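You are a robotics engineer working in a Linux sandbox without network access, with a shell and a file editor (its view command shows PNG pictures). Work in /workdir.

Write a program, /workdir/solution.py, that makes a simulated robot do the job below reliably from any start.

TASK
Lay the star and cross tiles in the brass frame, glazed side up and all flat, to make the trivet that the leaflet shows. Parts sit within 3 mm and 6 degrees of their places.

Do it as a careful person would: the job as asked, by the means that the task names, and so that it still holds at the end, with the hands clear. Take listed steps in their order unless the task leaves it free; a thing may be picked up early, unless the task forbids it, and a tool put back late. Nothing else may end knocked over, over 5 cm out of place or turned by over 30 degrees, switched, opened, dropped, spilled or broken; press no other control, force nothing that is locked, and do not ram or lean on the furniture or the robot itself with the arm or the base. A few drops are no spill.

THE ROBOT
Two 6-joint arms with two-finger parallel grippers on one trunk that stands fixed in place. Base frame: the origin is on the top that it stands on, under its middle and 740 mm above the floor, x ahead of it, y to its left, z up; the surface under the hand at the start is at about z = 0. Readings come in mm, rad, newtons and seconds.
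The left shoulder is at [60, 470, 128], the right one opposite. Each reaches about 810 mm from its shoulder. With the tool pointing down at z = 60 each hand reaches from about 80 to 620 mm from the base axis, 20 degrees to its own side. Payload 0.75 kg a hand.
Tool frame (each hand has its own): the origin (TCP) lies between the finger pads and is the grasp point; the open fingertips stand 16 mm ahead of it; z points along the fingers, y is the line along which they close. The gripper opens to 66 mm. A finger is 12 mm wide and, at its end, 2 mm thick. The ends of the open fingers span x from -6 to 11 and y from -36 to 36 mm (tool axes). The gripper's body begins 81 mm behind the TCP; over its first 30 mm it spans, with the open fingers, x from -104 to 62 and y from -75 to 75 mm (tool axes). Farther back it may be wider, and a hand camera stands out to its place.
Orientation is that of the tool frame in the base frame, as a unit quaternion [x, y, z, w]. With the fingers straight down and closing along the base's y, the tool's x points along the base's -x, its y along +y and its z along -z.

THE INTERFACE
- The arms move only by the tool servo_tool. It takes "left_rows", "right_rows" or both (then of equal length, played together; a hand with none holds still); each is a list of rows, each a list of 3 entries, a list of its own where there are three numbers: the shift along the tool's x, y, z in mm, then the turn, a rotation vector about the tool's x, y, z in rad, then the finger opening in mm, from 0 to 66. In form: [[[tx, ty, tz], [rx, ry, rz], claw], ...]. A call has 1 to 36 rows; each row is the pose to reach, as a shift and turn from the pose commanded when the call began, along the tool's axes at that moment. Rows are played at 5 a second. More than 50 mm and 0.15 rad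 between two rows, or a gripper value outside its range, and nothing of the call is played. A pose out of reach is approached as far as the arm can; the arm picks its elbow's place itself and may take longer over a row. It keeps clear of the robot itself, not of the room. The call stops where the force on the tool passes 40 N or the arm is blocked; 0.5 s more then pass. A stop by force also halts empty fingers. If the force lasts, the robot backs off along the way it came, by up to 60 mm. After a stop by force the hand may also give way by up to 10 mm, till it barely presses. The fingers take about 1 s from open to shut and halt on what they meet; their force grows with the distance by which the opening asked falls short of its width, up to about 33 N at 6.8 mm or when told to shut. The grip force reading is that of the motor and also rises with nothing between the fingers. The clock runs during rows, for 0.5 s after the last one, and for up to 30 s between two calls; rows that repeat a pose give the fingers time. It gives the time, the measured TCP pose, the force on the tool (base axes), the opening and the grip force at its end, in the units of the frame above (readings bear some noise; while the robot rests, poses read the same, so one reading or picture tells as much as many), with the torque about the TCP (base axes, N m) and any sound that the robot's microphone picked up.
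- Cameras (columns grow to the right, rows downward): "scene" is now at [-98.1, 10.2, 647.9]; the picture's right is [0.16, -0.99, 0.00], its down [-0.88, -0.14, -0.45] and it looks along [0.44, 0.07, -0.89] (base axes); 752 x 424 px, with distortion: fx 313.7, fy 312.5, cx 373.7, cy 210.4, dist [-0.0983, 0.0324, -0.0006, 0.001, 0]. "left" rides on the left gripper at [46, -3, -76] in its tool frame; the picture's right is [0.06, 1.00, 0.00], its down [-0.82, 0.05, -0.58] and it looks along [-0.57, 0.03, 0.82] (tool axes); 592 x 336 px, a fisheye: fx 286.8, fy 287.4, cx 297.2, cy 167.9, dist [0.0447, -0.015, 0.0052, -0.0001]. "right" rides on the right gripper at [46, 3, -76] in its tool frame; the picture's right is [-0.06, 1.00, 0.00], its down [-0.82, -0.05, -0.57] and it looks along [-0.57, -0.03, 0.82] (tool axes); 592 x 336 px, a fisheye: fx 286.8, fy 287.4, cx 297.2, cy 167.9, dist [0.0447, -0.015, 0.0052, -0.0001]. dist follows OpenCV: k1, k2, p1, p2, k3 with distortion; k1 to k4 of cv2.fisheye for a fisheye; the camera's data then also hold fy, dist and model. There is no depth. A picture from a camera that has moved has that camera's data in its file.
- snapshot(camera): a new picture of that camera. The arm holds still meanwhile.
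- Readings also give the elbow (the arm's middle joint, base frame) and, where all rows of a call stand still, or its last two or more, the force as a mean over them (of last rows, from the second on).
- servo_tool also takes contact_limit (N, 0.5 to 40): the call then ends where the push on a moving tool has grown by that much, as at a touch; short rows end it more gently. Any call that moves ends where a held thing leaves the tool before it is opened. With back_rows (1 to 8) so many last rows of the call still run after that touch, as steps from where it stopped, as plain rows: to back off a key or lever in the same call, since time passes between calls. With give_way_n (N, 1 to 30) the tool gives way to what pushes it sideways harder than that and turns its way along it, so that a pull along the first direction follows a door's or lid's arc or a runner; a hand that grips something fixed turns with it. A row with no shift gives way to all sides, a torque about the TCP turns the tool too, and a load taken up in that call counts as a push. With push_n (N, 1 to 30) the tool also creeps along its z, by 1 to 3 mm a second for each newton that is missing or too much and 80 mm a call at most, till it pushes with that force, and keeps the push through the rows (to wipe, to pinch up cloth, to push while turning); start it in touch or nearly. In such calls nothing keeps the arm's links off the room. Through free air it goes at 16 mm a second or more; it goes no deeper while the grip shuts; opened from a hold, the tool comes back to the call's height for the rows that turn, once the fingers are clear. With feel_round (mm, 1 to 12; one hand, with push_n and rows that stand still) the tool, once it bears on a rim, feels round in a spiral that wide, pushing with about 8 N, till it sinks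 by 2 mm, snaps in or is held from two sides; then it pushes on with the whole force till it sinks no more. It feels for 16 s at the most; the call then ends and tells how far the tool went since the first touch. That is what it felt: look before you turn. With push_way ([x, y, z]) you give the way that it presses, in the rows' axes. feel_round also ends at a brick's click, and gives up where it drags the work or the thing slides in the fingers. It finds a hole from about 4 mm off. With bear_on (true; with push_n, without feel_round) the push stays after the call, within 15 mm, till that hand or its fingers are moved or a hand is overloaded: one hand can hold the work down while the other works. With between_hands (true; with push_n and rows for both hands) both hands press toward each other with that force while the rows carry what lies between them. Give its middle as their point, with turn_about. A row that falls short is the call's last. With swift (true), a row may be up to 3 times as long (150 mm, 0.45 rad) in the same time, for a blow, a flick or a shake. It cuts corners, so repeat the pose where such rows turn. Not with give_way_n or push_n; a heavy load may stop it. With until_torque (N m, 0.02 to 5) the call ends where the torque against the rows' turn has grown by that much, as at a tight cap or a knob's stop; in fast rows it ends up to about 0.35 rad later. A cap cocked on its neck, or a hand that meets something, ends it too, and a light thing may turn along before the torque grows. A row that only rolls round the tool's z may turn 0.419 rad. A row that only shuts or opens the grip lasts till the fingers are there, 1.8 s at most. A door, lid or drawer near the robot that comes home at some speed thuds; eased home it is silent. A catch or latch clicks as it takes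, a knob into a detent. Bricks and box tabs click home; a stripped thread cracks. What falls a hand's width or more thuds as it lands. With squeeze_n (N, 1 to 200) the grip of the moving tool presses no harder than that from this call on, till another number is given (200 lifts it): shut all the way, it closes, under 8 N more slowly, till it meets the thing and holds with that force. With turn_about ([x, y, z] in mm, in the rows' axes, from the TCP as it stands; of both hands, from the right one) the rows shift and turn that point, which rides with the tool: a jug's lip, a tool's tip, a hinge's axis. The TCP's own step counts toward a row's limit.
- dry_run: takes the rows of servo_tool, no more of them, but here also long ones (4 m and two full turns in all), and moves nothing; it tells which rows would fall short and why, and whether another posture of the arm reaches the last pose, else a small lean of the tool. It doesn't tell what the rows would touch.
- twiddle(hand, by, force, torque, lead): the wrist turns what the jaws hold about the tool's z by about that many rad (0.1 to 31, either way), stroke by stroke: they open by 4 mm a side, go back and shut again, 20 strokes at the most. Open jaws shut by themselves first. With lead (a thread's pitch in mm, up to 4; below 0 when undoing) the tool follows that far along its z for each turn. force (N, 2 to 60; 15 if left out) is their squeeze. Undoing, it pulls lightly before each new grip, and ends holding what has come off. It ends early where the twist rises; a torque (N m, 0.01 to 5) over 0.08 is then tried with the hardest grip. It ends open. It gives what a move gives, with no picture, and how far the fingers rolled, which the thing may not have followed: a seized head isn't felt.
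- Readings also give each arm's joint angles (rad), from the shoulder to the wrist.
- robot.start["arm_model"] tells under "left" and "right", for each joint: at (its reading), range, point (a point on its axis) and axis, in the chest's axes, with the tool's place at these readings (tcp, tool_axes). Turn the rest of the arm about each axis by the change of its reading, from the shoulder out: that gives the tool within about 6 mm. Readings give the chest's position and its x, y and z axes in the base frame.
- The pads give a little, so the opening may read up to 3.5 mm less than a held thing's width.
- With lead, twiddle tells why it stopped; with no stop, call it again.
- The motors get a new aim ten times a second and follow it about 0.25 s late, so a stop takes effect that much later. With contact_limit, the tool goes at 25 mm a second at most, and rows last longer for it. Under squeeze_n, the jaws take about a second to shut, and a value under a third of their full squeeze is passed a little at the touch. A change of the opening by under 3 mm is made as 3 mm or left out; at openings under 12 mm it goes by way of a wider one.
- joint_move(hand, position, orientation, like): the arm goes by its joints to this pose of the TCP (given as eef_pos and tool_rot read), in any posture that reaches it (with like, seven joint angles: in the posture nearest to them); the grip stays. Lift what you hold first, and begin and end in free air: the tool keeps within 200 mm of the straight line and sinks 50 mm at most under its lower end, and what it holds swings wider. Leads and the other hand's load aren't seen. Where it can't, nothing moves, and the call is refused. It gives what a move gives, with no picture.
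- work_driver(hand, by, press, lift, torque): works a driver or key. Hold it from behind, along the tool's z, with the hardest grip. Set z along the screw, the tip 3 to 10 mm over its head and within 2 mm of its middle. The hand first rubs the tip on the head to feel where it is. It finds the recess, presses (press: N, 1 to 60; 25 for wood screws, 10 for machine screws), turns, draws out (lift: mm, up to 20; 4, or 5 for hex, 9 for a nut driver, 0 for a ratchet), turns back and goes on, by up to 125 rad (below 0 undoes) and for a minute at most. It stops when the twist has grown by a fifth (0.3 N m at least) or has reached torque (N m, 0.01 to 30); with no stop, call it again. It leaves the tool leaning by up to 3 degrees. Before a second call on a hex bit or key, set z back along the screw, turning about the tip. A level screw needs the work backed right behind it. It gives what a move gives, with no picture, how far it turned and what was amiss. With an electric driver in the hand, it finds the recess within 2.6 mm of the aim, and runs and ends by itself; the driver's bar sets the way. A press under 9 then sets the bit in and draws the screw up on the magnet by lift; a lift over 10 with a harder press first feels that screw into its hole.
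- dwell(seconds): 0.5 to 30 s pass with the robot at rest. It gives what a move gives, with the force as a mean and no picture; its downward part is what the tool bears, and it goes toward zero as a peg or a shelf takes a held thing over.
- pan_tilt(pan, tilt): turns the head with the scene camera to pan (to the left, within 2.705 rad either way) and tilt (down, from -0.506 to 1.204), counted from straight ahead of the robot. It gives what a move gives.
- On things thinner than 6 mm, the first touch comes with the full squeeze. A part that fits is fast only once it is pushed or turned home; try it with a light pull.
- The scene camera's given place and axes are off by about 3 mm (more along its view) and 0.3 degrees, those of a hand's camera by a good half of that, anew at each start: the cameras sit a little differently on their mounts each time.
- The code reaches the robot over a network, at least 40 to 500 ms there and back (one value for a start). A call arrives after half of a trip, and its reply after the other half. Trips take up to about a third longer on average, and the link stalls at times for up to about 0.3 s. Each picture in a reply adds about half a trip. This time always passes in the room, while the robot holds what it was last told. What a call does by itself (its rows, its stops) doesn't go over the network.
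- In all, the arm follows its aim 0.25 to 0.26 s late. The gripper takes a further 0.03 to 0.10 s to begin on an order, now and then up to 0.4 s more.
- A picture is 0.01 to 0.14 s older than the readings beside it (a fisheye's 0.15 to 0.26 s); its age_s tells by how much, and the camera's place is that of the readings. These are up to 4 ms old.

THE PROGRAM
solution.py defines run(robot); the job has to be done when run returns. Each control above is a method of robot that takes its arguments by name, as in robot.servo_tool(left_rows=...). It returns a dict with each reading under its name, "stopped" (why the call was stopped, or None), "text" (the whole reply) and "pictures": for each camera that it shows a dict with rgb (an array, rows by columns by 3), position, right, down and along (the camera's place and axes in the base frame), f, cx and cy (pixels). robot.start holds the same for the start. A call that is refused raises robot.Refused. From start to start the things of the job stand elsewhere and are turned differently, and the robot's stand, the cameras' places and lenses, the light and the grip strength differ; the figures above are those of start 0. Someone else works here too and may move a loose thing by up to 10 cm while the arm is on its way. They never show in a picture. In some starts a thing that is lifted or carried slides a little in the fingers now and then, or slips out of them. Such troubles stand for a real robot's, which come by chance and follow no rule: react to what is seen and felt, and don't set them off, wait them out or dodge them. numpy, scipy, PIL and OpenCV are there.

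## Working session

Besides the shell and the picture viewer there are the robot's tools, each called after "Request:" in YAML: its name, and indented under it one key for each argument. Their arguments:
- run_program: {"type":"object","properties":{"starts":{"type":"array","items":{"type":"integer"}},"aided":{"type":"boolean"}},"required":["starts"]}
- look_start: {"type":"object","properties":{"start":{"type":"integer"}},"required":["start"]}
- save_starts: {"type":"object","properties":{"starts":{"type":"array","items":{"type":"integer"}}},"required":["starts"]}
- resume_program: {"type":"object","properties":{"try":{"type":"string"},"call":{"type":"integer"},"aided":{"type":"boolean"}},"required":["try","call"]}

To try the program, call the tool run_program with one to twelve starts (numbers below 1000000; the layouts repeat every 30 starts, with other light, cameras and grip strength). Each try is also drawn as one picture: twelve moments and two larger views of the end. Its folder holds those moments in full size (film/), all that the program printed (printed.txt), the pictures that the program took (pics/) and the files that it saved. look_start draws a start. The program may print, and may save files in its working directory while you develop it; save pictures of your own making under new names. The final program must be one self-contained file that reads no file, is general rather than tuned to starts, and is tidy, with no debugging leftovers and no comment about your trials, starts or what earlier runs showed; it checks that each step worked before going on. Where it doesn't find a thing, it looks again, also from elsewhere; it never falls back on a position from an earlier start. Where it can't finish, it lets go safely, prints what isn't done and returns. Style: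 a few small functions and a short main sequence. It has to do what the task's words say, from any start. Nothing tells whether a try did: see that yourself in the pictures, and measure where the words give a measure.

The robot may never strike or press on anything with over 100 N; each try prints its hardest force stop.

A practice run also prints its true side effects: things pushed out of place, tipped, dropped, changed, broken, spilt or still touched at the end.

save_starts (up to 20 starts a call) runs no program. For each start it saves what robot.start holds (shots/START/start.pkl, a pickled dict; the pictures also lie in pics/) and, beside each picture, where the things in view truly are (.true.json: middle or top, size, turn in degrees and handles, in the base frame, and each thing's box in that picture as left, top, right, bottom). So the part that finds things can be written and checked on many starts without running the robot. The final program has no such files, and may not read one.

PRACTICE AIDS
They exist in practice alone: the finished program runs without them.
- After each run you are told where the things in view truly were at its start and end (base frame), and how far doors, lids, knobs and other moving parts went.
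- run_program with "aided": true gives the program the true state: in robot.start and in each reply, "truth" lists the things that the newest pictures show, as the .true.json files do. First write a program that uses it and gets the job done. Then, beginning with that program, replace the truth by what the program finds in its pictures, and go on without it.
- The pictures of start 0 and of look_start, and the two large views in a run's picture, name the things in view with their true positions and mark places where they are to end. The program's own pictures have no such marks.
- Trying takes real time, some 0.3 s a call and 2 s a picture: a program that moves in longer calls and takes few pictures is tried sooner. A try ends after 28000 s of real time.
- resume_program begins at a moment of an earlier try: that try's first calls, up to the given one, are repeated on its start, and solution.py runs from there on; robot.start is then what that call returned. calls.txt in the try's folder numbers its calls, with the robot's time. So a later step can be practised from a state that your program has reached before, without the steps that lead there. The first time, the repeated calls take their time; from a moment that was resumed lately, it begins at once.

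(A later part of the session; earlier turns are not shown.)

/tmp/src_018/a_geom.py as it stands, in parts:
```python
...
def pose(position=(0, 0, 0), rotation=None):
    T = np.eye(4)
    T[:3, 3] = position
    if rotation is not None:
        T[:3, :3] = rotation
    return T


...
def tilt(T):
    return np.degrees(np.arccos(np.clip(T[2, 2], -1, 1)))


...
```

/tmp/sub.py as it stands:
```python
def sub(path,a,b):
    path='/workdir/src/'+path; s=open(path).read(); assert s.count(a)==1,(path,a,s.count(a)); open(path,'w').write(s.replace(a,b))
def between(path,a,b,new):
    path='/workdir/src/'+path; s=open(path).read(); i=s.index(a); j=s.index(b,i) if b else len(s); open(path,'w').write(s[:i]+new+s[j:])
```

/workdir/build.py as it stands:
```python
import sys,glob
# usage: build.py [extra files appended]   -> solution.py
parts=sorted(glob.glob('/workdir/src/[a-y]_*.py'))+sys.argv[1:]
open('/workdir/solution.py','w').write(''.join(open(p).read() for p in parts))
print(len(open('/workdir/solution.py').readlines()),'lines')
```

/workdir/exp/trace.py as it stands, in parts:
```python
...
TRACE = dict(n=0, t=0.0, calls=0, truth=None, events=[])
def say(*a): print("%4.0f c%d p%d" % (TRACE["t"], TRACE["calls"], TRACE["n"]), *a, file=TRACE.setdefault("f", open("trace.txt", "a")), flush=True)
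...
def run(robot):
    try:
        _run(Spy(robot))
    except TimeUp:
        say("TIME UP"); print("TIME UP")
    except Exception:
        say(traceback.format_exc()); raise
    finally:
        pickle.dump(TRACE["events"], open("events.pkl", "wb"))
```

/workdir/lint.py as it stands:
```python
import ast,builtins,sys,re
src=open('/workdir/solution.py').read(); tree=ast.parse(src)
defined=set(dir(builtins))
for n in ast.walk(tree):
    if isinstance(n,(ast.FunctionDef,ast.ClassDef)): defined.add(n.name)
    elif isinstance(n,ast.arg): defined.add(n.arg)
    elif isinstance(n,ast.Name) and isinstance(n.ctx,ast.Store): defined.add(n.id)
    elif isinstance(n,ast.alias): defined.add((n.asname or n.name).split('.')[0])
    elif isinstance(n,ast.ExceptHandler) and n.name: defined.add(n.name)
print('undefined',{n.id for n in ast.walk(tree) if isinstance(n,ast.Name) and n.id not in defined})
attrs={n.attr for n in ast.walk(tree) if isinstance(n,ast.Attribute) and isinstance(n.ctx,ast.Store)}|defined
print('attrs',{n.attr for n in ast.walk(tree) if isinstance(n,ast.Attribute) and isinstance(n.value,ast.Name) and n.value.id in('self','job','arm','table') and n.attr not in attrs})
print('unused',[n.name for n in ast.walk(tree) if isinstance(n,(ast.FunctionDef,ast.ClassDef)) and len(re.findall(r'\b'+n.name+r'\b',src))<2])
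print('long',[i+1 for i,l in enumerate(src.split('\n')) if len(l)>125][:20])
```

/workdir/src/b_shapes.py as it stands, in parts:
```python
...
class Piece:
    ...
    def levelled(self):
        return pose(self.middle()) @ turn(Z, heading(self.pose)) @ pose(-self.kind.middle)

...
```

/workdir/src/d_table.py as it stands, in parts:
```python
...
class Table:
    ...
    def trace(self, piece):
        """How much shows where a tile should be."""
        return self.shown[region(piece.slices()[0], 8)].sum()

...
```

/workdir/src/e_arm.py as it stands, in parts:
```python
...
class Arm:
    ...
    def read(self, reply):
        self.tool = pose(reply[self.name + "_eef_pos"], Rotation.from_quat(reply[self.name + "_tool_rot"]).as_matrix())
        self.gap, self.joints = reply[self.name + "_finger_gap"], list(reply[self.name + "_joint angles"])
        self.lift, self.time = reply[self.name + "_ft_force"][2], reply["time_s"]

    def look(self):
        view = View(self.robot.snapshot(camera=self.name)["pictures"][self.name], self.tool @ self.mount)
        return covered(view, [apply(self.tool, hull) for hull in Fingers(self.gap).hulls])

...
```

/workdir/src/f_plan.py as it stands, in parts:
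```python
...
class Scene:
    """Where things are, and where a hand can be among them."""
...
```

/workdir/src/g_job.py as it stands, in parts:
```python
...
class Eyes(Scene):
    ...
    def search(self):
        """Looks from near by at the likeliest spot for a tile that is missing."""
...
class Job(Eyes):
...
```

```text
truly, at the start (base frame, mm): brass trivet frame middle [295.0, -16.0, 10.0], turned 10.0 degrees; black corner tile middle [333.0, 401.0, 16.0], turned -50.0 degrees; teal edge tile middle [376.0, 305.0, 16.0], turned 83.0 degrees; blue star tile middle [234.0, 384.0, 14.0], turned -105.0 degrees; black corner tile middle [308.0, -151.0, 16.0], turned 166.0 degrees; teal edge tile middle [347.0, -316.0, 16.0], turned 166.0 degrees; white star tile middle [221.0, 280.0, 16.0], turned -137.0 degrees; black corner tile middle [321.0, 219.0, 16.0], turned -106.0 degrees; teal edge tile middle [416.0, 163.0, 11.0], turned -115.0 degrees; blue star tile middle [402.0, -165.0, 16.0], turned 83.0 degrees; black corner tile middle [418.0, -399.0, 16.0], turned 89.0 degrees; teal edge tile middle [267.0, -303.0, 16.0], turned 2.0 degrees; white star tile middle [242.0, -410.0, 16.0], turned -175.0 degrees; yellow cross tile middle [275.0, 138.0, 16.0], turned -89.0 degrees; red felt board middle [291.0, -280.0, 5.0], turned -93.0 degrees; trivet leaflet middle [573.0, 0.0, 133.0], turned -87.0 degrees
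truly, at the end (base frame, mm): brass trivet frame middle [295.0, -16.0, 10.0], turned 10.0 degrees; black corner tile middle [333.0, 401.0, 16.0], turned -50.0 degrees; teal edge tile middle [376.0, 305.0, 16.0], turned 83.0 degrees; blue star tile middle [234.0, 384.0, 14.0], turned -105.0 degrees; black corner tile middle [308.0, -151.0, 16.0], turned 166.0 degrees; teal edge tile middle [347.0, -316.0, 16.0], turned 166.0 degrees; white star tile middle [221.0, 280.0, 16.0], turned -137.0 degrees; black corner tile middle [321.0, 219.0, 16.0], turned -106.0 degrees; teal edge tile middle [416.0, 163.0, 11.0], turned -115.0 degrees; blue star tile middle [402.0, -165.0, 16.0], turned 83.0 degrees; black corner tile middle [418.0, -399.0, 16.0], turned 89.0 degrees; teal edge tile middle [267.0, -303.0, 16.0], turned 2.0 degrees; white star tile middle [242.0, -410.0, 16.0], turned -175.0 degrees; yellow cross tile middle [275.0, 138.0, 16.0], turned -89.0 degrees; brown felt board middle [292.0, 234.0, 5.0], turned -90.0 degrees; red felt board middle [291.0, -280.0, 5.0], turned -93.0 degrees
Traceback (most recent call last):
  File "solution.py", line 1781, in run
    _run(Spy(robot))
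    ~~~~^^^^^^^^^^^^
  File "solution.py", line 1696, in run
    if job.arms[0].time > PATIENCE or not job.step():
                                          ~~~~~~~~^^
  File "solution.py", line 1671, in step
    self.rehandle(askew[0])
    ~~~~~~~~~~~~~^^^^^^^^^^
  File "solution.py", line 1520, in rehandle
    if not any(self.put_aside(self.grips(self.arms, other), placers if other is piece else ()) for other in near):
           ~~~^^^^^^^^^^^^^^^^^^^^^^^^^^^^^^^^^^^^^^^^^^^^^^^^^^^^^^^^^^^^^^^^^^^^^^^^^^^^^^^^^^^^^^^^^^^^^^^^^^^
  File "solution.py", line 1520, in <genexpr>
    if not any(self.put_aside(self.grips(self.arms, other), placers if other is piece else ()) for other in near):
               ~~~~~~~~~~~~~~^^^^^^^^^^^^^^^^^^^^^^^^^^^^^^^^^^^^^^^^^^^^^^^^^^^^^^^^^^^^^^^^^
  File "solution.py", line 1508, in put_aside
    self.take(grip)
    ~~~~~~~~~^^^^^^
  File "solution.py", line 1735, in new
    t = time.process_time(); r = old(*a, **k)
                                 ~~~^^^^^^^^^
  File "solution.py", line 1423, in take
    self.lower(arm, sight, 2, unit(Z - closing[2] * closing) if abs(closing[2]) > 0.1 else Z)
    ~~~~~~~~~~^^^^^^^^^^^^^^^^^^^^^^^^^^^^^^^^^^^^^^^^^^^^^^^^^^^^^^^^^^^^^^^^^^^^^^^^^^^^^^^
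  File "solution.py", line 1394, in lower
    target = Target(arm, sight, up)
  File "solution.py", line 1164, in __init__
    self.goal, self.clear = sight(13)
                            ~~~~~^^^^
  File "solution.py", line 1414, in sight
    self.see_piece(arm, piece, span)
    ~~~~~~~~~~~~~~^^^^^^^^^^^^^^^^^^
  File "solution.py", line 1305, in see_piece
    view, starts = arm.look(), [piece.pose] + [piece.levelled()] * (8 < tilt(piece.pose) < 50)
                                              ~~~~~~~~~~~~~~~~~~~^~~~~~~~~~~~~~~~~~~~~~~~~~~~~
TypeError: can't multiply sequence by non-int of type 'numpy.bool'
```

```bash
cd /workdir; python3 - <<'EOF'
exec(open('/workdir/exp/sub.py').read())
sub('g_job.py','''        view, starts = arm.look(), [piece.pose] + [piece.levelled()] * (8 < tilt(piece.pose) < 50)
''','''        view, starts = arm.look(), [piece.pose, piece.levelled()] if 8 < tilt(piece.pose) < 50 else [piece.pose]
''')
EOF
cat > exp/smoke.py <<'EOF'

# ---- experiment: short run that exercises the corner push
CAP = 620
_astray = Job.astray
def astray_forced(self):
    return _astray(self) + [p for p in self.laid if p.kind is CORNER and (self.nudges[p] == 0 or TRACE.get("in_nudge"))]
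Job.astray = astray_forced
_nudge = Job.nudge
def nudge_forced(self, place):
    TRACE["in_nudge"] = True
    try: _nudge(self, place)
    finally: TRACE["in_nudge"] = False
Job.nudge = nudge_forced
_aim = Scene.aim_for
Scene.aim_for = lambda self, place: pose(place.pose[:3, :3] @ (3, 1, 0)) if place.kind is CORNER else _aim(self, place)
EOF
python3 build.py; python3 lint.py; python3 build.py exp/trace.py exp/smoke.py
```

```text
1708 lines
undefined set()
attrs set()
unused []
long []
1802 lines
```

Request:
run_program:
  starts: [37]
  aided: true

```text
start 37: the program ran to its end; ended at 622 s after 268 calls; force stops 0; side effects: none; picture: runs/029_start37/film.png
truly, at the start (base frame, mm): brass trivet frame middle [247.0, -11.0, 10.0], turned -88.0 degrees; black corner tile middle [423.0, 222.0, 16.0], turned 90.0 degrees; teal edge tile middle [422.0, 359.0, 10.0], turned -7.0 degrees; blue star tile middle [243.0, 342.0, 16.0], turned -90.0 degrees; black corner tile middle [221.0, -173.0, 16.0], turned 166.0 degrees; teal edge tile middle [407.0, -279.0, 15.0], turned 174.0 degrees; white star tile middle [328.0, 309.0, 16.0], turned 10.0 degrees; black corner tile middle [429.0, 282.0, 16.0], turned -116.0 degrees; teal edge tile middle [296.0, 125.0, 16.0], turned 148.0 degrees; blue star tile middle [182.0, -248.0, 16.0], turned 174.0 degrees; black corner tile middle [263.0, -130.0, 16.0], turned -151.0 degrees; teal edge tile middle [341.0, -413.0, 16.0], turned -87.0 degrees; white star tile middle [263.0, -393.0, 16.0], turned -118.0 degrees; yellow cross tile middle [194.0, 133.0, 16.0], turned 67.0 degrees; brown felt board middle [295.0, 245.0, 5.0], turned -90.0 degrees; red felt board middle [290.0, -278.0,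 5.0], turned -86.0 degrees
truly, at the end (base frame, mm): brass trivet frame middle [150.0, -8.0, 10.0], turned -91.0 degrees; black corner tile middle [448.0, 484.0, 7.0], turned 3.0 degrees; teal edge tile middle [422.0, 359.0, 10.0], turned -7.0 degrees; blue star tile middle [243.0, 342.0, 16.0], turned -90.0 degrees; black corner tile middle [221.0, -173.0, 16.0], turned 166.0 degrees; teal edge tile middle [407.0, -279.0, 15.0], turned 174.0 degrees; white star tile middle [328.0, 309.0, 16.0], turned 10.0 degrees; black corner tile middle [201.0, 42.0, 16.0], turned 176.0 degrees; teal edge tile middle [296.0, 125.0, 16.0], turned 148.0 degrees; blue star tile middle [185.0, -252.0, 16.0], turned 172.0 degrees; black corner tile middle [199.0, -59.0, 16.0], turned 89.0 degrees; teal edge tile middle [341.0, -414.0, 16.0], turned -87.0 degrees; white star tile middle [263.0, -393.0, 16.0], turned -118.0 degrees; yellow cross tile middle [194.0, 133.0, 16.0], turned 67.0 degrees; red felt board middle [290.0, -278.0, 5.0], turned -86.0 degrees; brown felt board middle [295.0, 245.0, 5.0], turned -90.0 degrees
TIME UP
```

```bash
cd /workdir; grep -E "TAKE|LAY|SETBACK|SET DOWN|TOPPLE|NUDGE|CHECK|ADOPT|SURVEY|SLIDE|DRAW|PLAN|seat|push" runs/029_start37/trace.txt | cut -c1-170
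```

```text
  19 c10 p1 SURVEY frame [246.  -8.   9.] h1.0 t0.0 leaflet [474.   -0.3   0. ] h0.0 t0.0 loose 0 2.7s
 178 c56 p20 SURVEY frame [246.  -8.   9.] h1.0 t0.0 leaflet [473.3  -3.    0. ] h0.5 t0.0 loose 13 2.4s
 178 c56 p20 TAKE right corner [ 264.8 -119.1   10.1] tilt 75 lean 90 w 14.0 open 28.0 cost -1.5
 204 c68 p25 SET DOWN [ 100.  -164.    14.3] lean 6 tile tilt 90
 213 c72 p26   push [-0. -0. -3.] moved [ 0.1  0.3 -3.5] F [0.3 1.4 1.6]
 214 c73 p26   push [-0. -0. -3.] moved [ 0.   0.5 -2.2] F [0.5 1.7 1.5]
 216 c74 p26   push [-0. -0. -3.] moved [-0.3 -0.4 -2.9] F [0.2 0.9 1.5]
 217 c75 p26   push [-0. -0. -3.] moved [ 0.3  0.8 -3.1] F [0.8 0.5 9.7]
 219 c76 p26 TOPPLE
 246 c90 p30 SURVEY frame [150.  -4.   9.] h-1.0 t0.0 leaflet [473.2  -2.8   0. ] h0.4 t0.0 loose 13 2.3s
 246 c90 p30 TAKE left corner [431.3 286.   17.9] tilt 88 lean 90 w 14.0 open 28.0 cost -1.5
 275 c103 p35 SET DOWN [532.  364.   14.5] lean 0 tile tilt 90
 290 c108 p36   push [-0. -0. -3.] moved [ 0.1  0.3 -3. ] F [ 0.1 -0.1  1.7]
 291 c109 p36   push [-0. -0. -3.] moved [ 0.4  0.3 -3.1] F [1.4 0.8 2.2]
 292 c110 p36   push [-0. -0. -3.] moved [-0.3  0.3 -2.1] F [ 0.4 -0.4  4.7]
 294 c111 p36   push [-0. -0. -3.] moved [ 0.4  0.2 -1. ] F [ 0.1  0.1 12.6]
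 297 c112 p36 TOPPLE
 322 c126 p40 SURVEY frame [150.  -4.   9.] h-1.0 t0.0 leaflet [474.   -0.3   0. ] h0.0 t0.0 loose 13 2.4s
 322 c126 p40 TAKE left corner [426.  225.8  17.5] tilt 90 lean 90 w 14.0 open 28.0 cost 2.1
 348 c138 p45 SET DOWN [436.  460.   14.3] lean 0 tile tilt 90
 359 c142 p46   push [-0. -0. -3.] moved [ 0.4  0.  -2.8] F [0.4 0.1 0.7]
 361 c143 p46   push [-0. -0. -3.] moved [-1.2 -0.5 -4.7] F [-0.9  0.5  0.6]
 362 c144 p46   push [-0. -0. -3.] moved [-0.1  0.1 -0.3] F [-2.2  0.   9. ]
 366 c145 p46 TOPPLE
 384 c156 p49   PLAN [(1, 2, 'l'), (1, 1, 'r'), (4, 3, 'l'), (4, 0, 'r')]
 393 c158 p50   PLAN [(1, 2, 'l'), (1, 1, 'r'), (3, 3, 'l'), (4, 0, 'r')]
 393 c158 p50 TAKE left corner [520.9 389.9   3.9] tilt 3 lean 0 w 8.7 open 22.7 cost 0.3
 420 c171 p55 LAY 2 held off [0.1 0.1 2.1] [-0.6  0.8 -0. ]
 465 c195 p65   seat 2 True [5.2 1.3 0. ] [-0.  -0.   1.3]
 465 c195 p65 NUDGE 2 [5.2 1.3 0. ] [-0.  -0.   1.3]
 474 c198 p66   seat 2 True [ 5.1  1.3 -0. ] [-0.  -0.   1.4]
 479 c200 p67   seat 2 True [ 5.1  1.4 -0. ] [-0.  -0.   1.3]
 483 c202 p68   seat 2 True [ 5.   1.4 -0. ] [-0.  -0.   1.3]
 486 c204 p69   seat 2 True [5.1 1.5 0. ] [-0.   0.   1.4]
 488 c206 p70   seat 2 True [5.3 1.5 0.1] [0.  0.  1.3]
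 492 c207 p70   push [21.4 17.4  0. ] moved [11.4 10.7 -3. ] F [ 0.2 -8.5  4.6]
 494 c208 p70   push [-12.8 -10.5  -0. ] moved [-3.  -0.1 -0.6] F [-1.   3.1  1.6]
 500 c211 p71   seat 2 True [-0.7  0.3 -0.2] [ 0.1  0.1 -2.9]
 500 c211 p71   PLAN [(1, 1, 'r'), (3, 3, 'l'), (4, 0, 'r')]
 516 c215 p72   PLAN [(1, 1, 'r'), (3, 3, 'l'), (6, 0, 'r')]
 516 c215 p72 TAKE right corner [ 118.  -180.9    4. ] tilt 8 lean 8 w 8.7 open 22.7 cost 0.9
 558 c233 p79 LAY 1 held off [ 0.5 -0.1  0.5] [-0.8 -0.6  0.1]
 588 c250 p86   seat 1 True [ 5.9  2.1 -0.1] [-0.1  0.1 -1.9]
 588 c250 p86 NUDGE 1 [ 5.9  2.1 -0.1] [-0.1  0.1 -1.9]
 593 c253 p87   seat 1 True [ 5.8  2.  -0. ] [ 0.   0.  -1.9]
 598 c255 p88   seat 1 True [ 5.8  1.9 -0. ] [ 0.  -0.  -1.8]
 602 c257 p89   seat 1 True [ 5.7  1.9 -0. ] [-0.   0.  -1.9]
 605 c259 p90   seat 1 True [ 5.8  2.  -0. ] [ 0.  -0.  -1.8]
 607 c261 p91   seat 1 True [ 5.8  1.9 -0.1] [ 0.   0.  -1.9]
 610 c263 p92   seat 1 True [ 5.8  2.  -0. ] [-0.   0.  -1.9]
 613 c265 p93   seat 1 True [5.9 2.2 0.1] [-0.  -0.  -1.8]
 617 c266 p93   push [ 17.9 -23.4   0. ] moved [  8.  -17.5  -4.1] F [-0.2  8.7  4. ]
 619 c267 p93   push [-10.7  14.   -0. ] moved [-0.   4.2 -0.4] F [-0.2 -4.   0.3]
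```

```bash
cd /workdir; cat > /tmp/s3.py <<'EOF'
import re,glob,numpy as np,sys
np.set_printoptions(precision=2,suppress=True,linewidth=200)
R={k:[] for k in range(5)}
for f in sum((glob.glob(f'runs/{p}_*/trace.txt') for p in sys.argv[1:]),[]):
    cur=None;rel=None
    for l in open(f):
        m=re.search(r' LAY (\d+)',l)
        if m: cur=int(m[1])
        if 'SETBACK' in l: cur=None
        m=re.search(r'miss \[([^\]]*)\] release (\S+)',l)
        if m: rel=(m[1].split(),m[2])
        m=re.search(r'seat (\d+) True \[([^\]]*)\] \[([^\]]*)\]',l)
        if m and int(m[1])==cur:
            k=0 if cur<4 else 1 if cur<8 else 2 if cur<12 else 4
            R[k].append([*map(float,m[2].split()),*map(float,m[3].split()),float(rel[1]),float(rel[0][0]),float(rel[0][1])]);cur=None
for k,v in R.items():
    if v:
        v=np.array(v);print(k,len(v),'mean',v.mean(0),'\n   sd',v.std(0),'astray',np.mean((np.linalg.norm(v[:,:3],axis=1)>2.4)|(np.linalg.norm(v[:,3:6],axis=1)>3.9)).round(2))
v=np.array(R[0]);print(np.percentile(v[:,:2],[5,25,50,75,95],axis=0).T)
EOF
python3 /tmp/s3.py 018 021 026 027
```

```text
0 153 mean [ 0.58  0.44 -0.02  0.    0.   -0.01  4.17  0.84  0.23] 
   sd [1.02 0.89 0.08 0.05 0.05 1.37 1.28 0.37 0.72] astray 0.13
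1 132 mean [-0.01  0.04 -0.02  0.    0.   -0.12  0.91  0.84  0.28] 
   sd [0.79 0.72 0.06 0.02 0.04 0.83 1.22 0.32 0.53] astray 0.03
2 127 mean [-0.01  0.09  0.27 -0.01 -0.   -0.05  6.95  0.76  0.16] 
   sd [0.83 0.81 0.28 0.04 0.04 0.5  0.83 0.37 0.54] astray 0.01
4 29 mean [ 0.09  0.22 -0.01  0.    0.   -0.06  7.62  0.79 -0.22] 
   sd [0.91 0.65 0.11 0.02 0.   0.48 0.75 0.42 0.74] astray 0.0
[[-0.7  -0.1   0.3   1.1   2.34]
 [-0.7  -0.3   0.3   1.    2.24]]
```

```bash
cd /workdir; python3 - <<'EOF'
s=open('exp/trace.py').read()
s=s.replace('''        say(traceback.format_exc()); raise''','''        say("CRASH", traceback.format_exc()); print("CRASH", traceback.format_exc().splitlines()[-1])''')
open('exp/trace.py','w').write(s)
EOF
python3 build.py exp/trace.py exp/drop.py
```

```text
1814 lines
```

Request:
run_program:
  starts: [12,27,42,57,31,33,37,43,45,48,52,59]
  aided: true

```text
start 12: the program ran to its end; ended at 2702 s after 1029 calls; force stops 0; side effects: none; picture: runs/030_start12/film.png
truly, at the start (base frame, mm): brass trivet frame middle [537.0, -32.0, 10.0], turned -83.0 degrees; black corner tile middle [465.0, -413.0, 16.0], turned -159.0 degrees; teal edge tile middle [441.0, -326.0, 16.0], turned 120.0 degrees; blue star tile middle [612.0, -419.0, 16.0], turned -164.0 degrees; black corner tile middle [419.0, 147.0, 7.0], turned 145.0 degrees; teal edge tile middle [630.0, 246.0, 16.0], turned -122.0 degrees; white star tile middle [608.0, -303.0, 16.0], turned 96.0 degrees; black corner tile middle [523.0, -252.0, 16.0], turned 140.0 degrees; teal edge tile middle [437.0, -167.0, 12.0], turned -84.0 degrees; blue star tile middle [678.0, 120.0, 13.0], turned 14.0 degrees; black corner tile middle [586.0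, 118.0, 16.0], turned -102.0 degrees; teal edge tile middle [435.0, 380.0, 11.0], turned 13.0 degrees; white star tile middle [616.0, 386.0, 14.0], turned 27.0 degrees; yellow cross tile middle [609.0, -206.0, 16.0], turned 99.0 degrees; trivet leaflet middle [270.0, -35.0, 133.0], turned 91.0 degrees; brown felt board middle [556.0, -302.0, 5.0], turned 89.0 degrees
truly, at the end (base frame, mm): brass trivet frame middle [480.0, -27.0, 10.0], turned -89.0 degrees; black corner tile middle [432.0, -78.0, 16.0], turned 3.0 degrees; teal edge tile middle [530.0, -27.0, 16.0], turned 91.0 degrees; blue star tile middle [515.0, -60.0, 16.0], turned -89.0 degrees; black corner tile middle [428.0, 22.0, 16.0], turned -89.0 degrees; teal edge tile middle [431.0, -29.0, 16.0], turned -88.0 degrees; white star tile middle [448.0, -61.0, 16.0], turned 137.0 degrees; black corner tile middle [532.0, -76.0, 16.0], turned 91.0 degrees; teal edge tile middle [481.0, -77.0, 16.0], turned 1.0 degrees; blue star tile middle [446.0, 4.0, 16.0], turned -133.0 degrees; black corner tile middle [530.0, 25.0, 16.0], turned -179.0 degrees; teal edge tile middle [480.0, 21.0, 16.0], turned -178.0 degrees; white star tile middle [513.0, 6.0, 16.0], turned -89.0 degrees; yellow cross tile middle [481.0, -27.0, 16.0], turned 92.0 degrees; brown felt board middle [556.0, -302.0, 5.0], turned 89.0 degrees; red felt board middle [557.0, 234.0, 5.0], turned 89.0 degrees
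Looked again 1 x because the hand doesn't come to rest where it should.
The trivet is laid.

start 27: the program ran to its end; ended at 4502 s after 1805 calls; force stops 0; side effects: tv cross is still touched; picture: runs/030_start27/film.png
truly, at the start (base frame, mm): brass trivet frame middle [645.0, -21.0, 10.0], turned -19.0 degrees; black corner tile middle [446.0, -232.0, 13.0], turned -8.0 degrees; teal edge tile middle [506.0, -306.0, 16.0], turned 159.0 degrees; blue star tile middle [644.0, -444.0, 16.0], turned -92.0 degrees; black corner tile middle [543.0, 179.0, 16.0], turned -98.0 degrees; teal edge tile middle [423.0, 264.0, 16.0], turned -75.0 degrees; white star tile middle [433.0, -411.0, 16.0], turned -131.0 degrees; black corner tile middle [429.0, -303.0, 0.0], turned 80.0 degrees; teal edge tile middle [495.0, -165.0, 16.0], turned 65.0 degrees; blue star tile middle [633.0, 138.0, 16.0], turned 155.0 degrees; black corner tile middle [416.0, 188.0, 16.0], turned -119.0 degrees; teal edge tile middle [619.0, 239.0, 16.0], turned 154.0 degrees; white star tile middle [607.0, 332.0, 16.0], turned 111.0 degrees; yellow cross tile middle [674.0, -342.0, 13.0], turned -73.0 degrees; trivet leaflet middle [268.0, 20.0, 133.0], turned 91.0 degrees; brown felt board middle [553.0, -306.0, 5.0], turned 82.0 degrees
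truly, at the end (base frame, mm): brass trivet frame middle [473.0, 0.0, 10.0], turned -2.0 degrees; black corner tile middle [421.0, -48.0, 16.0], turned -2.0 degrees; teal edge tile middle [471.0, -50.0, 16.0], turned -3.0 degrees; blue star tile middle [503.0, -32.0, 16.0], turned -48.0 degrees; black corner tile middle [424.0, 52.0, 16.0], turned -92.0 degrees; teal edge tile middle [423.0, 2.0, 16.0], turned -92.0 degrees; white star tile middle [439.0, -31.0, 16.0], turned 132.0 degrees; black corner tile middle [520.0, -51.0, 16.0], turned 88.0 degrees; teal edge tile middle [522.0, -1.0, 16.0], turned 87.0 degrees; blue star tile middle [440.0, 34.0, 16.0], turned 88.0 degrees; black corner tile middle [524.0, 48.0, 16.0], turned 178.0 degrees; teal edge tile middle [476.0, 50.0, 16.0], turned 177.0 degrees; white star tile middle [507.0, 32.0, 16.0], turned 87.0 degrees; yellow cross tile middle [293.0, -336.0, 8.0], turned -104.0 degrees; brown felt board middle [553.0, -306.0, 5.0], turned 82.0 degrees; trivet leaflet middle [265.0, 19.0, 133.0], turned 92.0 degrees
TIME UP

start 42: the program ran to its end; ended at 2329 s after 845 calls; force stops 0; side effects: none; picture: runs/030_start42/film.png
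truly, at the start (base frame, mm): brass trivet frame middle [537.0, -32.0, 10.0], turned -83.0 degrees; black corner tile middle [465.0, -413.0, 16.0], turned -159.0 degrees; teal edge tile middle [441.0, -326.0, 16.0], turned 120.0 degrees; blue star tile middle [612.0, -419.0, 16.0], turned -164.0 degrees; black corner tile middle [419.0, 147.0, 7.0], turned 145.0 degrees; teal edge tile middle [630.0, 246.0, 16.0], turned -122.0 degrees; white star tile middle [608.0, -303.0, 16.0], turned 96.0 degrees; black corner tile middle [523.0, -252.0, 16.0], turned 140.0 degrees; teal edge tile middle [437.0, -167.0, 12.0], turned -84.0 degrees; blue star tile middle [678.0, 120.0, 13.0], turned 14.0 degrees; black corner tile middle [586.0, 118.0, 16.0], turned -102.0 degrees; teal edge tile middle [435.0, 380.0, 11.0], turned 13.0 degrees; white star tile middle [616.0, 386.0, 14.0], turned 27.0 degrees; yellow cross tile middle [609.0, -206.0, 16.0], turned 99.0 degrees; trivet leaflet middle [270.0, -35.0, 133.0], turned 91.0 degrees; red felt board middle [555.0, 235.0, 5.0], turned 90.0 degrees
truly, at the end (base frame, mm): brass trivet frame middle [477.0, -17.0, 10.0], turned -89.0 degrees; black corner tile middle [527.0, -66.0, 16.0], turned 91.0 degrees; teal edge tile middle [526.0, -16.0, 16.0], turned 90.0 degrees; blue star tile middle [511.0, -50.0, 16.0], turned -89.0 degrees; black corner tile middle [425.0, 32.0, 16.0], turned -89.0 degrees; teal edge tile middle [427.0, -18.0, 16.0], turned -88.0 degrees; white star tile middle [444.0, -51.0, 16.0], turned -179.0 degrees; black corner tile middle [428.0, -69.0, 16.0], turned 2.0 degrees; teal edge tile middle [477.0, -67.0, 16.0], turned 1.0 degrees; blue star tile middle [443.0, 16.0, 16.0], turned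 46.0 degrees; black corner tile middle [527.0, 34.0, 16.0], turned -179.0 degrees; teal edge tile middle [475.0, 33.0, 16.0], turned -179.0 degrees; white star tile middle [509.0, 17.0, 16.0], turned -89.0 degrees; yellow cross tile middle [477.0, -16.0, 16.0], turned 91.0 degrees; brown felt board middle [556.0, -302.0, 5.0], turned 89.0 degrees
The trivet is laid.

start 57: the program ran to its end; ended at 3040 s after 1153 calls; force stops 0; side effects: none; picture: runs/030_start57/film.png
truly, at the start (base frame, mm): brass trivet frame middle [645.0, -21.0, 10.0], turned -19.0 degrees; black corner tile middle [446.0, -232.0, 13.0], turned -8.0 degrees; teal edge tile middle [506.0, -306.0, 16.0], turned 159.0 degrees; black corner tile middle [543.0, 179.0, 16.0], turned -98.0 degrees; teal edge tile middle [423.0, 264.0, 16.0], turned -75.0 degrees; white star tile middle [433.0, -411.0, 16.0], turned -131.0 degrees; black corner tile middle [429.0, -303.0, 0.0], turned 80.0 degrees; teal edge tile middle [495.0, -165.0, 16.0], turned 65.0 degrees; blue star tile middle [633.0, 138.0, 16.0], turned 155.0 degrees; black corner tile middle [416.0, 188.0, 16.0], turned -119.0 degrees; teal edge tile middle [619.0, 239.0, 16.0], turned 154.0 degrees; white star tile middle [607.0, 332.0, 16.0], turned 111.0 degrees; yellow cross tile middle [674.0, -342.0, 13.0], turned -73.0 degrees; trivet leaflet middle [268.0, 20.0, 133.0], turned 91.0 degrees; red felt board middle [555.0, 235.0, 5.0], turned 90.0 degrees; brown felt board middle [553.0, -306.0, 5.0], turned 82.0 degrees
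truly, at the end (base frame, mm): brass trivet frame middle [467.0, 9.0, 10.0], turned -3.0 degrees; black corner tile middle [414.0, -38.0, 16.0], turned -3.0 degrees; teal edge tile middle [463.0, -41.0, 16.0], turned -3.0 degrees; blue star tile middle [498.0, -26.0, 16.0], turned -48.0 degrees; black corner tile middle [420.0, 62.0, 16.0], turned -93.0 degrees; teal edge tile middle [417.0, 11.0, 16.0], turned -93.0 degrees; white star tile middle [431.0, -23.0, 16.0], turned 132.0 degrees; black corner tile middle [515.0, -43.0, 16.0], turned 89.0 degrees; teal edge tile middle [517.0, 7.0, 16.0], turned 88.0 degrees; blue star tile middle [436.0, 44.0, 16.0], turned 87.0 degrees; black corner tile middle [521.0, 56.0, 16.0], turned 177.0 degrees; teal edge tile middle [470.0, 59.0, 16.0], turned 178.0 degrees; white star tile middle [501.0, 40.0, 16.0], turned 87.0 degrees; yellow cross tile middle [468.0, 9.0, 16.0], turned -3.0 degrees; brown felt board middle [553.0, -306.0, 5.0], turned 82.0 degrees
Looked again 1 x because the blue star tile didn't come up well.
Looked again 1 x because the left arm didn't get there: stopped in row 1 (right hand): the held thing left the tool; the commanded pose is now the measured one.
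Looked again 1 x because the hand doesn't come to rest where it should.
Looked again 1 x because the right arm didn't get there: it came to rest far off.
The trivet is laid.

start 31: the program ran to its end; ended at 1726 s after 744 calls; force stops 0; side effects: none; picture: runs/030_start31/film.png
truly, at the start (base frame, mm): brass trivet frame middle [245.0, -26.0, 10.0], turned -7.0 degrees; black corner tile middle [374.0, 362.0, 16.0], turned -96.0 degrees; teal edge tile middle [168.0, 330.0, 16.0], turned 113.0 degrees; blue star tile middle [278.0, 365.0, 16.0], turned 56.0 degrees; black corner tile middle [258.0, -396.0, 16.0], turned -122.0 degrees; teal edge tile middle [406.0, -261.0, 16.0], turned -101.0 degrees; white star tile middle [215.0, 249.0, 16.0], turned -79.0 degrees; black corner tile middle [387.0, 253.0, 13.0], turned 82.0 degrees; teal edge tile middle [312.0, 221.0, 16.0], turned 22.0 degrees; blue star tile middle [172.0, -179.0, 13.0], turned 120.0 degrees; black corner tile middle [332.0, -395.0, 16.0], turned -47.0 degrees; teal edge tile middle [429.0, -427.0, 16.0], turned 94.0 degrees; white star tile middle [243.0, -281.0, 16.0], turned 10.0 degrees; yellow cross tile middle [206.0, 132.0, 16.0], turned -94.0 degrees; brown felt board middle [267.0, 252.0, 5.0], turned -86.0 degrees; trivet leaflet middle [555.0, 21.0, 133.0], turned -94.0 degrees
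truly, at the end (base frame, mm): brass trivet frame middle [245.0, -26.0, 10.0], turned -7.0 degrees; black corner tile middle [300.0, 18.0, 16.0], turned 174.0 degrees; teal edge tile middle [196.0, -19.0, 16.0], turned -97.0 degrees; blue star tile middle [216.0, 11.0, 16.0], turned -8.0 degrees; black corner tile middle [190.0, -71.0, 16.0], turned -6.0 degrees; teal edge tile middle [239.0, -75.0, 16.0], turned -8.0 degrees; white star tile middle [282.0, 2.0, 16.0], turned -96.0 degrees; black corner tile middle [201.0, 29.0, 16.0], turned -97.0 degrees; teal edge tile middle [251.0, 24.0, 16.0], turned 174.0 degrees; blue star tile middle [275.0, -62.0, 16.0], turned 83.0 degrees; black corner tile middle [290.0, -82.0, 16.0], turned 84.0 degrees; teal edge tile middle [295.0, -32.0, 16.0], turned 83.0 degrees; white star tile middle [209.0, -55.0, 16.0], turned -142.0 degrees; yellow cross tile middle [245.0, -26.0, 16.0], turned -97.0 degrees; red felt board middle [295.0, -285.0, 5.0], turned -90.0 degrees; brown felt board middle [267.0, 252.0, 5.0], turned -86.0 degrees
Looked again 3 x because test drop.
The trivet is laid.

start 33: the program ran to its end; ended at 1956 s after 728 calls; force stops 0; side effects: none; picture: runs/030_start33/film.png
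truly, at the start (base frame, mm): brass trivet frame middle [280.0, -29.0, 10.0], turned 8.0 degrees; black corner tile middle [408.0, 247.0, 16.0], turned 8.0 degrees; teal edge tile middle [352.0, 293.0, 16.0], turned 3.0 degrees; blue star tile middle [240.0, 398.0, 14.0], turned -51.0 degrees; black corner tile middle [340.0, -398.0, 16.0], turned 71.0 degrees; teal edge tile middle [293.0, -164.0, 16.0], turned -29.0 degrees; white star tile middle [192.0, 269.0, 16.0], turned 21.0 degrees; black corner tile middle [228.0, 158.0, 16.0], turned -140.0 degrees; teal edge tile middle [418.0, 401.0, 7.0], turned 48.0 degrees; blue star tile middle [275.0, -284.0, 16.0], turned 167.0 degrees; black corner tile middle [371.0, -268.0, 16.0], turned -18.0 degrees; teal edge tile middle [175.0, -179.0, 16.0], turned -102.0 degrees; white star tile middle [237.0, -422.0, 16.0], turned -145.0 degrees; yellow cross tile middle [340.0, 129.0, 16.0], turned -131.0 degrees; brown felt board middle [299.0, 250.0, 5.0], turned -87.0 degrees; trivet leaflet middle [562.0, 92.0, 133.0], turned -87.0 degrees
truly, at the end (base frame, mm): brass trivet frame middle [280.0, -29.0, 10.0], turned 8.0 degrees; black corner tile middle [323.0, 28.0, 16.0], turned -172.0 degrees; teal edge tile middle [230.0, -35.0, 16.0], turned -82.0 degrees; blue star tile middle [242.0, -1.0, 16.0], turned -82.0 degrees; black corner tile middle [336.0, -72.0, 16.0], turned 97.0 degrees; teal edge tile middle [288.0, -79.0, 16.0], turned 8.0 degrees; white star tile middle [308.0, 7.0, 16.0], turned 8.0 degrees; black corner tile middle [224.0, 14.0, 16.0], turned -82.0 degrees; teal edge tile middle [273.0, 21.0, 16.0], turned -172.0 degrees; blue star tile middle [317.0, -58.0, 16.0], turned -171.0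 degrees; black corner tile middle [237.0, -86.0, 16.0], turned 7.0 degrees; teal edge tile middle [329.0, -23.0, 16.0], turned 98.0 degrees; white star tile middle [252.0, -67.0, 16.0], turned -38.0 degrees; yellow cross tile middle [280.0, -30.0, 16.0], turned -82.0 degrees; red felt board middle [309.0, -286.0, 5.0], turned -88.0 degrees; brown felt board middle [299.0, 250.0, 5.0], turned -87.0 degrees
Looked again 3 x because test drop.
The trivet is laid.

start 37: the program ran to its end; ended at 1815 s after 775 calls; force stops 0; side effects: none; picture: runs/030_start37/film.png
truly, at the start (base frame, mm): brass trivet frame middle [247.0, -11.0, 10.0], turned -88.0 degrees; black corner tile middle [423.0, 222.0, 16.0], turned 90.0 degrees; teal edge tile middle [422.0, 359.0, 10.0], turned -7.0 degrees; blue star tile middle [243.0, 342.0, 16.0], turned -90.0 degrees; black corner tile middle [221.0, -173.0, 16.0], turned 166.0 degrees; teal edge tile middle [407.0, -279.0, 15.0], turned 174.0 degrees; white star tile middle [328.0, 309.0, 16.0], turned 10.0 degrees; black corner tile middle [429.0, 282.0, 16.0], turned -116.0 degrees; teal edge tile middle [296.0, 125.0, 16.0], turned 148.0 degrees; blue star tile middle [182.0, -248.0, 16.0], turned 174.0 degrees; black corner tile middle [263.0, -130.0, 16.0], turned -151.0 degrees; teal edge tile middle [341.0, -413.0, 16.0], turned -87.0 degrees; white star tile middle [263.0, -393.0, 16.0], turned -118.0 degrees; yellow cross tile middle [194.0, 133.0, 16.0], turned 67.0 degrees; brown felt board middle [295.0, 245.0, 5.0], turned -90.0 degrees; red felt board middle [290.0, -278.0, 5.0], turned -86.0 degrees
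truly, at the end (base frame, mm): brass trivet frame middle [247.0, -11.0, 10.0], turned -88.0 degrees; black corner tile middle [194.0, 37.0, 16.0], turned -88.0 degrees; teal edge tile middle [197.0, -12.0, 16.0], turned -88.0 degrees; blue star tile middle [212.0, 21.0, 16.0], turned -132.0 degrees; black corner tile middle [297.0, -57.0, 16.0], turned 92.0 degrees; teal edge tile middle [296.0, -8.0, 16.0], turned 94.0 degrees; white star tile middle [278.0, 25.0, 16.0], turned -42.0 degrees; black corner tile middle [294.0, 41.0, 16.0], turned -177.0 degrees; teal edge tile middle [244.0, 39.0, 16.0], turned -178.0 degrees; blue star tile middle [280.0, -42.0, 16.0], turned -178.0 degrees; black corner tile middle [199.0, -63.0, 16.0], turned 2.0 degrees; teal edge tile middle [248.0, -61.0, 16.0], turned 2.0 degrees; white star tile middle [215.0, -44.0, 16.0], turned -87.0 degrees; yellow cross tile middle [246.0, -9.0, 16.0], turned 93.0 degrees; red felt board middle [290.0, -278.0, 5.0], turned -86.0 degrees; brown felt board middle [295.0, 245.0, 5.0], turned -90.0 degrees
Looked again 3 x because test drop.
The trivet is laid.

start 43: the program ran to its end; ended at 2044 s after 781 calls; force stops 0; side effects: none; picture: runs/030_start43/film.png
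truly, at the start (base frame, mm): brass trivet frame middle [265.0, -28.0, 10.0], turned -97.0 degrees; black corner tile middle [403.0, 405.0, 16.0], turned 137.0 degrees; teal edge tile middle [326.0, 282.0, 16.0], turned 179.0 degrees; blue star tile middle [235.0, 381.0, 16.0], turned 72.0 degrees; black corner tile middle [403.0, -202.0, 16.0], turned 169.0 degrees; teal edge tile middle [407.0, -367.0, 11.0], turned -86.0 degrees; white star tile middle [318.0, 123.0, 16.0], turned 47.0 degrees; black corner tile middle [309.0, 348.0, 16.0], turned -100.0 degrees; teal edge tile middle [416.0, 216.0, 12.0], turned -85.0 degrees; blue star tile middle [173.0, -244.0, 16.0], turned -158.0 degrees; black corner tile middle [299.0, -239.0, 16.0], turned 150.0 degrees; teal edge tile middle [240.0, -326.0, 16.0], turned -175.0 degrees; white star tile middle [224.0, -441.0, 13.0], turned -158.0 degrees; yellow cross tile middle [208.0, 138.0, 16.0], turned 27.0 degrees; red felt board middle [278.0, -282.0, 5.0], turned -87.0 degrees; brown felt board middle [295.0, 245.0, 5.0], turned -90.0 degrees
truly, at the end (base frame, mm): brass trivet frame middle [265.0, -28.0, 10.0], turned -97.0 degrees; black corner tile middle [221.0, 28.0, 16.0], turned -97.0 degrees; teal edge tile middle [216.0, -22.0, 16.0], turned -97.0 degrees; blue star tile middle [236.0, 10.0, 16.0], turned 38.0 degrees; black corner tile middle [209.0, -72.0, 16.0], turned -7.0 degrees; teal edge tile middle [259.0, -78.0, 16.0], turned -6.0 degrees; white star tile middle [301.0, 2.0, 16.0], turned 38.0 degrees; black corner tile middle [320.0, 16.0, 16.0], turned 174.0 degrees; teal edge tile middle [271.0, 22.0, 16.0], turned 173.0 degrees; blue star tile middle [293.0, -66.0, 16.0], turned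 -141.0 degrees; black corner tile middle [309.0, -84.0, 16.0], turned 83.0 degrees; teal edge tile middle [315.0, -34.0, 16.0], turned 84.0 degrees; white star tile middle [228.0, -57.0, 16.0], turned -97.0 degrees; yellow cross tile middle [264.0, -27.0, 16.0], turned 84.0 degrees; red felt board middle [278.0, -282.0, 5.0], turned -87.0 degrees; brown felt board middle [295.0, 245.0, 5.0], turned -90.0 degrees
Looked again 3 x because test drop.
The trivet is laid.

start 45: the program ran to its end; ended at 1889 s after 740 calls; force stops 0; side effects: none; picture: runs/030_start45/film.png
truly, at the start (base frame, mm): brass trivet frame middle [219.0, -7.0, 10.0], turned -99.0 degrees; black corner tile middle [159.0, 235.0, 16.0], turned -111.0 degrees; teal edge tile middle [274.0, 162.0, 16.0], turned -52.0 degrees; blue star tile middle [224.0, 391.0, 16.0], turned 30.0 degrees; black corner tile middle [340.0, -122.0, 16.0], turned -77.0 degrees; teal edge tile middle [421.0, -299.0, 10.0], turned -149.0 degrees; white star tile middle [265.0, 295.0, 16.0], turned 57.0 degrees; black corner tile middle [355.0, 310.0, 16.0], turned 60.0 degrees; teal edge tile middle [384.0, 181.0, 16.0], turned -27.0 degrees; blue star tile middle [186.0, -257.0, 16.0], turned 162.0 degrees; black corner tile middle [357.0, -445.0, 0.0], turned -169.0 degrees; teal edge tile middle [371.0, -219.0, 16.0], turned -70.0 degrees; white star tile middle [258.0, -158.0, 16.0], turned 171.0 degrees; yellow cross tile middle [181.0, 164.0, 14.0], turned 98.0 degrees; trivet leaflet middle [587.0, -54.0, 133.0], turned -90.0 degrees; brown felt board middle [287.0, 269.0, 5.0], turned -83.0 degrees
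truly, at the end (base frame, mm): brass trivet frame middle [219.0, -7.0, 10.0], turned -99.0 degrees; black corner tile middle [277.0, 34.0, 16.0], turned 171.0 degrees; teal edge tile middle [227.0, 42.0, 16.0], turned 171.0 degrees; blue star tile middle [191.0, 31.0, 16.0], turned -99.0 degrees; black corner tile middle [260.0, -64.0, 16.0], turned 81.0 degrees; teal edge tile middle [210.0, -56.0, 16.0], turned -8.0 degrees; white star tile middle [257.0, 20.0, 16.0], turned 36.0 degrees; black corner tile middle [177.0, 50.0, 16.0], turned -99.0 degrees; teal edge tile middle [170.0, 1.0, 16.0], turned -99.0 degrees; blue star tile middle [246.0, -45.0, 16.0], turned 171.0 degrees; black corner tile middle [162.0, -49.0, 16.0], turned -8.0 degrees; teal edge tile middle [269.0, -15.0, 16.0], turned 81.0 degrees; white star tile middle [180.0, -35.0, 16.0], turned 172.0 degrees; yellow cross tile middle [219.0, -7.0, 16.0], turned 171.0 degrees; red felt board middle [292.0, -287.0, 5.0], turned -87.0 degrees; brown felt board middle [287.0, 269.0, 5.0], turned -83.0 degrees
Looked again 3 x because test drop.
The trivet is laid.

start 48: the program ran to its end; ended at 4507 s after 1689 calls; force stops 0; side effects: none; picture: runs/030_start48/film.png
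truly, at the start (base frame, mm): brass trivet frame middle [207.0, -37.0, 10.0], turned 4.0 degrees; black corner tile middle [334.0, 396.0, 16.0], turned -39.0 degrees; teal edge tile middle [427.0, 271.0, 16.0], turned 102.0 degrees; blue star tile middle [249.0, 367.0, 16.0], turned -92.0 degrees; black corner tile middle [301.0, -186.0, 16.0], turned -109.0 degrees; teal edge tile middle [339.0, -299.0, 16.0], turned 97.0 degrees; white star tile middle [245.0, 271.0, 16.0], turned -85.0 degrees; black corner tile middle [340.0, 105.0, 16.0], turned 2.0 degrees; teal edge tile middle [389.0, 169.0, 16.0], turned 91.0 degrees; blue star tile middle [255.0, -338.0, 16.0], turned -135.0 degrees; black corner tile middle [407.0, -316.0, 16.0], turned -32.0 degrees; teal edge tile middle [311.0, -445.0, 10.0], turned 107.0 degrees; white star tile middle [196.0, -185.0, 16.0], turned -63.0 degrees; yellow cross tile middle [222.0, 164.0, 16.0], turned -124.0 degrees; brown felt board middle [297.0, 269.0, 5.0], turned -92.0 degrees; trivet leaflet middle [560.0, 9.0, 133.0], turned -85.0 degrees
truly, at the end (base frame, mm): brass trivet frame middle [207.0, -37.0, 10.0], turned 4.0 degrees; black corner tile middle [153.0, 9.0, 16.0], turned -86.0 degrees; teal edge tile middle [157.0, -41.0, 16.0], turned -85.0 degrees; blue star tile middle [249.0, 367.0, 16.0], turned -92.0 degrees; black corner tile middle [259.0, -83.0, 16.0], turned 94.0 degrees; teal edge tile middle [257.0, -33.0, 16.0], turned 94.0 degrees; white star tile middle [245.0, 271.0, 16.0], turned -85.0 degrees; black corner tile middle [253.0, 17.0, 16.0], turned -175.0 degrees; teal edge tile middle [202.0, 13.0, 16.0], turned -176.0 degrees; blue star tile middle [255.0, -338.0, 16.0], turned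 -135.0 degrees; black corner tile middle [161.0, -91.0, 16.0], turned 7.0 degrees; teal edge tile middle [195.0, -130.0, 16.0], turned 10.0 degrees; white star tile middle [112.0, -236.0, 7.0], turned -21.0 degrees; yellow cross tile middle [222.0, 164.0, 16.0], turned -124.0 degrees; red felt board middle [295.0, -285.0, 5.0], turned -90.0 degrees; brown felt board middle [297.0, 269.0, 5.0], turned -92.0 degrees
TIME UP

start 52: the program ran to its end; ended at 1888 s after 824 calls; force stops 0; side effects: none; picture: runs/030_start52/film.png
truly, at the start (base frame, mm): brass trivet frame middle [240.0, 1.0, 10.0], turned -86.0 degrees; black corner tile middle [428.0, 137.0, 7.0], turned -21.0 degrees; teal edge tile middle [311.0, 182.0, 16.0], turned -55.0 degrees; blue star tile middle [172.0, 349.0, 16.0], turned -107.0 degrees; black corner tile middle [375.0, -139.0, 16.0], turned 39.0 degrees; teal edge tile middle [280.0, -183.0, 16.0], turned -6.0 degrees; white star tile middle [198.0, 192.0, 16.0], turned 152.0 degrees; black corner tile middle [358.0, 65.0, 7.0], turned -4.0 degrees; teal edge tile middle [405.0, 290.0, 9.0], turned -98.0 degrees; blue star tile middle [225.0, -295.0, 16.0], turned -20.0 degrees; black corner tile middle [364.0, -206.0, 16.0], turned 96.0 degrees; teal edge tile middle [396.0, -313.0, 16.0], turned -70.0 degrees; white star tile middle [180.0, -162.0, 15.0], turned -137.0 degrees; yellow cross tile middle [309.0, 322.0, 16.0], turned 177.0 degrees; brown felt board middle [276.0, 251.0, 5.0], turned -90.0 degrees; trivet leaflet middle [556.0, -116.0, 133.0], turned -89.0 degrees
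truly, at the end (base frame, mm): brass trivet frame middle [240.0, 1.0, 10.0], turned -86.0 degrees; black corner tile middle [285.0, 55.0, 16.0], turned -176.0 degrees; teal edge tile middle [289.0, 5.0, 16.0], turned 94.0 degrees; blue star tile middle [206.0, 33.0, 16.0], turned -86.0 degrees; black corner tile middle [193.0, -52.0, 16.0], turned 6.0 degrees; teal edge tile middle [190.0, 0.0, 16.0], turned -86.0 degrees; white star tile middle [271.0, 36.0, 16.0], turned 139.0 degrees; black corner tile middle [187.0, 48.0, 16.0], turned -86.0 degrees; teal edge tile middle [237.0, 51.0, 16.0], turned -177.0 degrees; blue star tile middle [275.0, -29.0, 16.0], turned 4.0 degrees; black corner tile middle [294.0, -45.0, 16.0], turned 94.0 degrees; teal edge tile middle [243.0, -47.0, 16.0], turned 4.0 degrees; white star tile middle [210.0, -33.0, 16.0], turned -177.0 degrees; yellow cross tile middle [240.0, 2.0, 16.0], turned -177.0 degrees; red felt board middle [294.0, -277.0, 5.0], turned -91.0 degrees; brown felt board middle [276.0, 251.0, 5.0], turned -90.0 degrees
Looked again 3 x because test drop.
Looked again 1 x because the corner tile isn't where it was.
The trivet is laid.

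start 59: the program ran to its end; ended at 1920 s after 796 calls; force stops 0; side effects: none; picture: runs/030_start59/film.png
truly, at the start (base frame, mm): brass trivet frame middle [295.0, -16.0, 10.0], turned 10.0 degrees; black corner tile middle [333.0, 401.0, 16.0], turned -50.0 degrees; teal edge tile middle [376.0, 305.0, 16.0], turned 83.0 degrees; blue star tile middle [234.0, 384.0, 14.0], turned -105.0 degrees; black corner tile middle [308.0, -151.0, 16.0], turned 166.0 degrees; teal edge tile middle [347.0, -316.0, 16.0], turned 166.0 degrees; white star tile middle [221.0, 280.0, 16.0], turned -137.0 degrees; black corner tile middle [321.0, 219.0, 16.0], turned -106.0 degrees; teal edge tile middle [416.0, 163.0, 11.0], turned -115.0 degrees; blue star tile middle [402.0, -165.0, 16.0], turned 83.0 degrees; black corner tile middle [418.0, -399.0, 16.0], turned 89.0 degrees; teal edge tile middle [267.0, -303.0, 16.0], turned 2.0 degrees; white star tile middle [242.0, -410.0, 16.0], turned -175.0 degrees; yellow cross tile middle [275.0, 138.0, 16.0], turned -89.0 degrees; red felt board middle [291.0, -280.0, 5.0], turned -93.0 degrees; trivet leaflet middle [573.0, 0.0, 133.0], turned -87.0 degrees
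truly, at the end (base frame, mm): brass trivet frame middle [295.0, -16.0, 10.0], turned 10.0 degrees; black corner tile middle [236.0, 24.0, 16.0], turned -79.0 degrees; teal edge tile middle [284.0, 33.0, 16.0], turned -169.0 degrees; blue star tile middle [255.0, 11.0, 16.0], turned -169.0 degrees; black corner tile middle [354.0, -56.0, 16.0], turned 100.0 degrees; teal edge tile middle [246.0, -26.0, 16.0], turned -79.0 degrees; white star tile middle [321.0, 23.0, 16.0], turned 55.0 degrees; black corner tile middle [335.0, 42.0, 16.0], turned -170.0 degrees; teal edge tile middle [344.0, -7.0, 16.0], turned 100.0 degrees; blue star tile middle [334.0, -41.0, 16.0], turned 56.0 degrees; black corner tile middle [255.0, -75.0, 16.0], turned 10.0 degrees; teal edge tile middle [304.0, -65.0, 16.0], turned 12.0 degrees; white star tile middle [268.0, -55.0, 16.0], turned -124.0 degrees; yellow cross tile middle [296.0, -16.0, 16.0], turned -79.0 degrees; red felt board middle [291.0, -280.0, 5.0], turned -93.0 degrees; brown felt board middle [292.0, 234.0, 5.0], turned -90.0 degrees
Looked again 3 x because test drop.
Looked again 1 x because the corner tile isn't where it was.
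Looked again 1 x because the left arm didn't get there: stopped in row 12 (left hand): the held thing left the tool; the commanded pose is now the measured one.
The trivet is laid.
```

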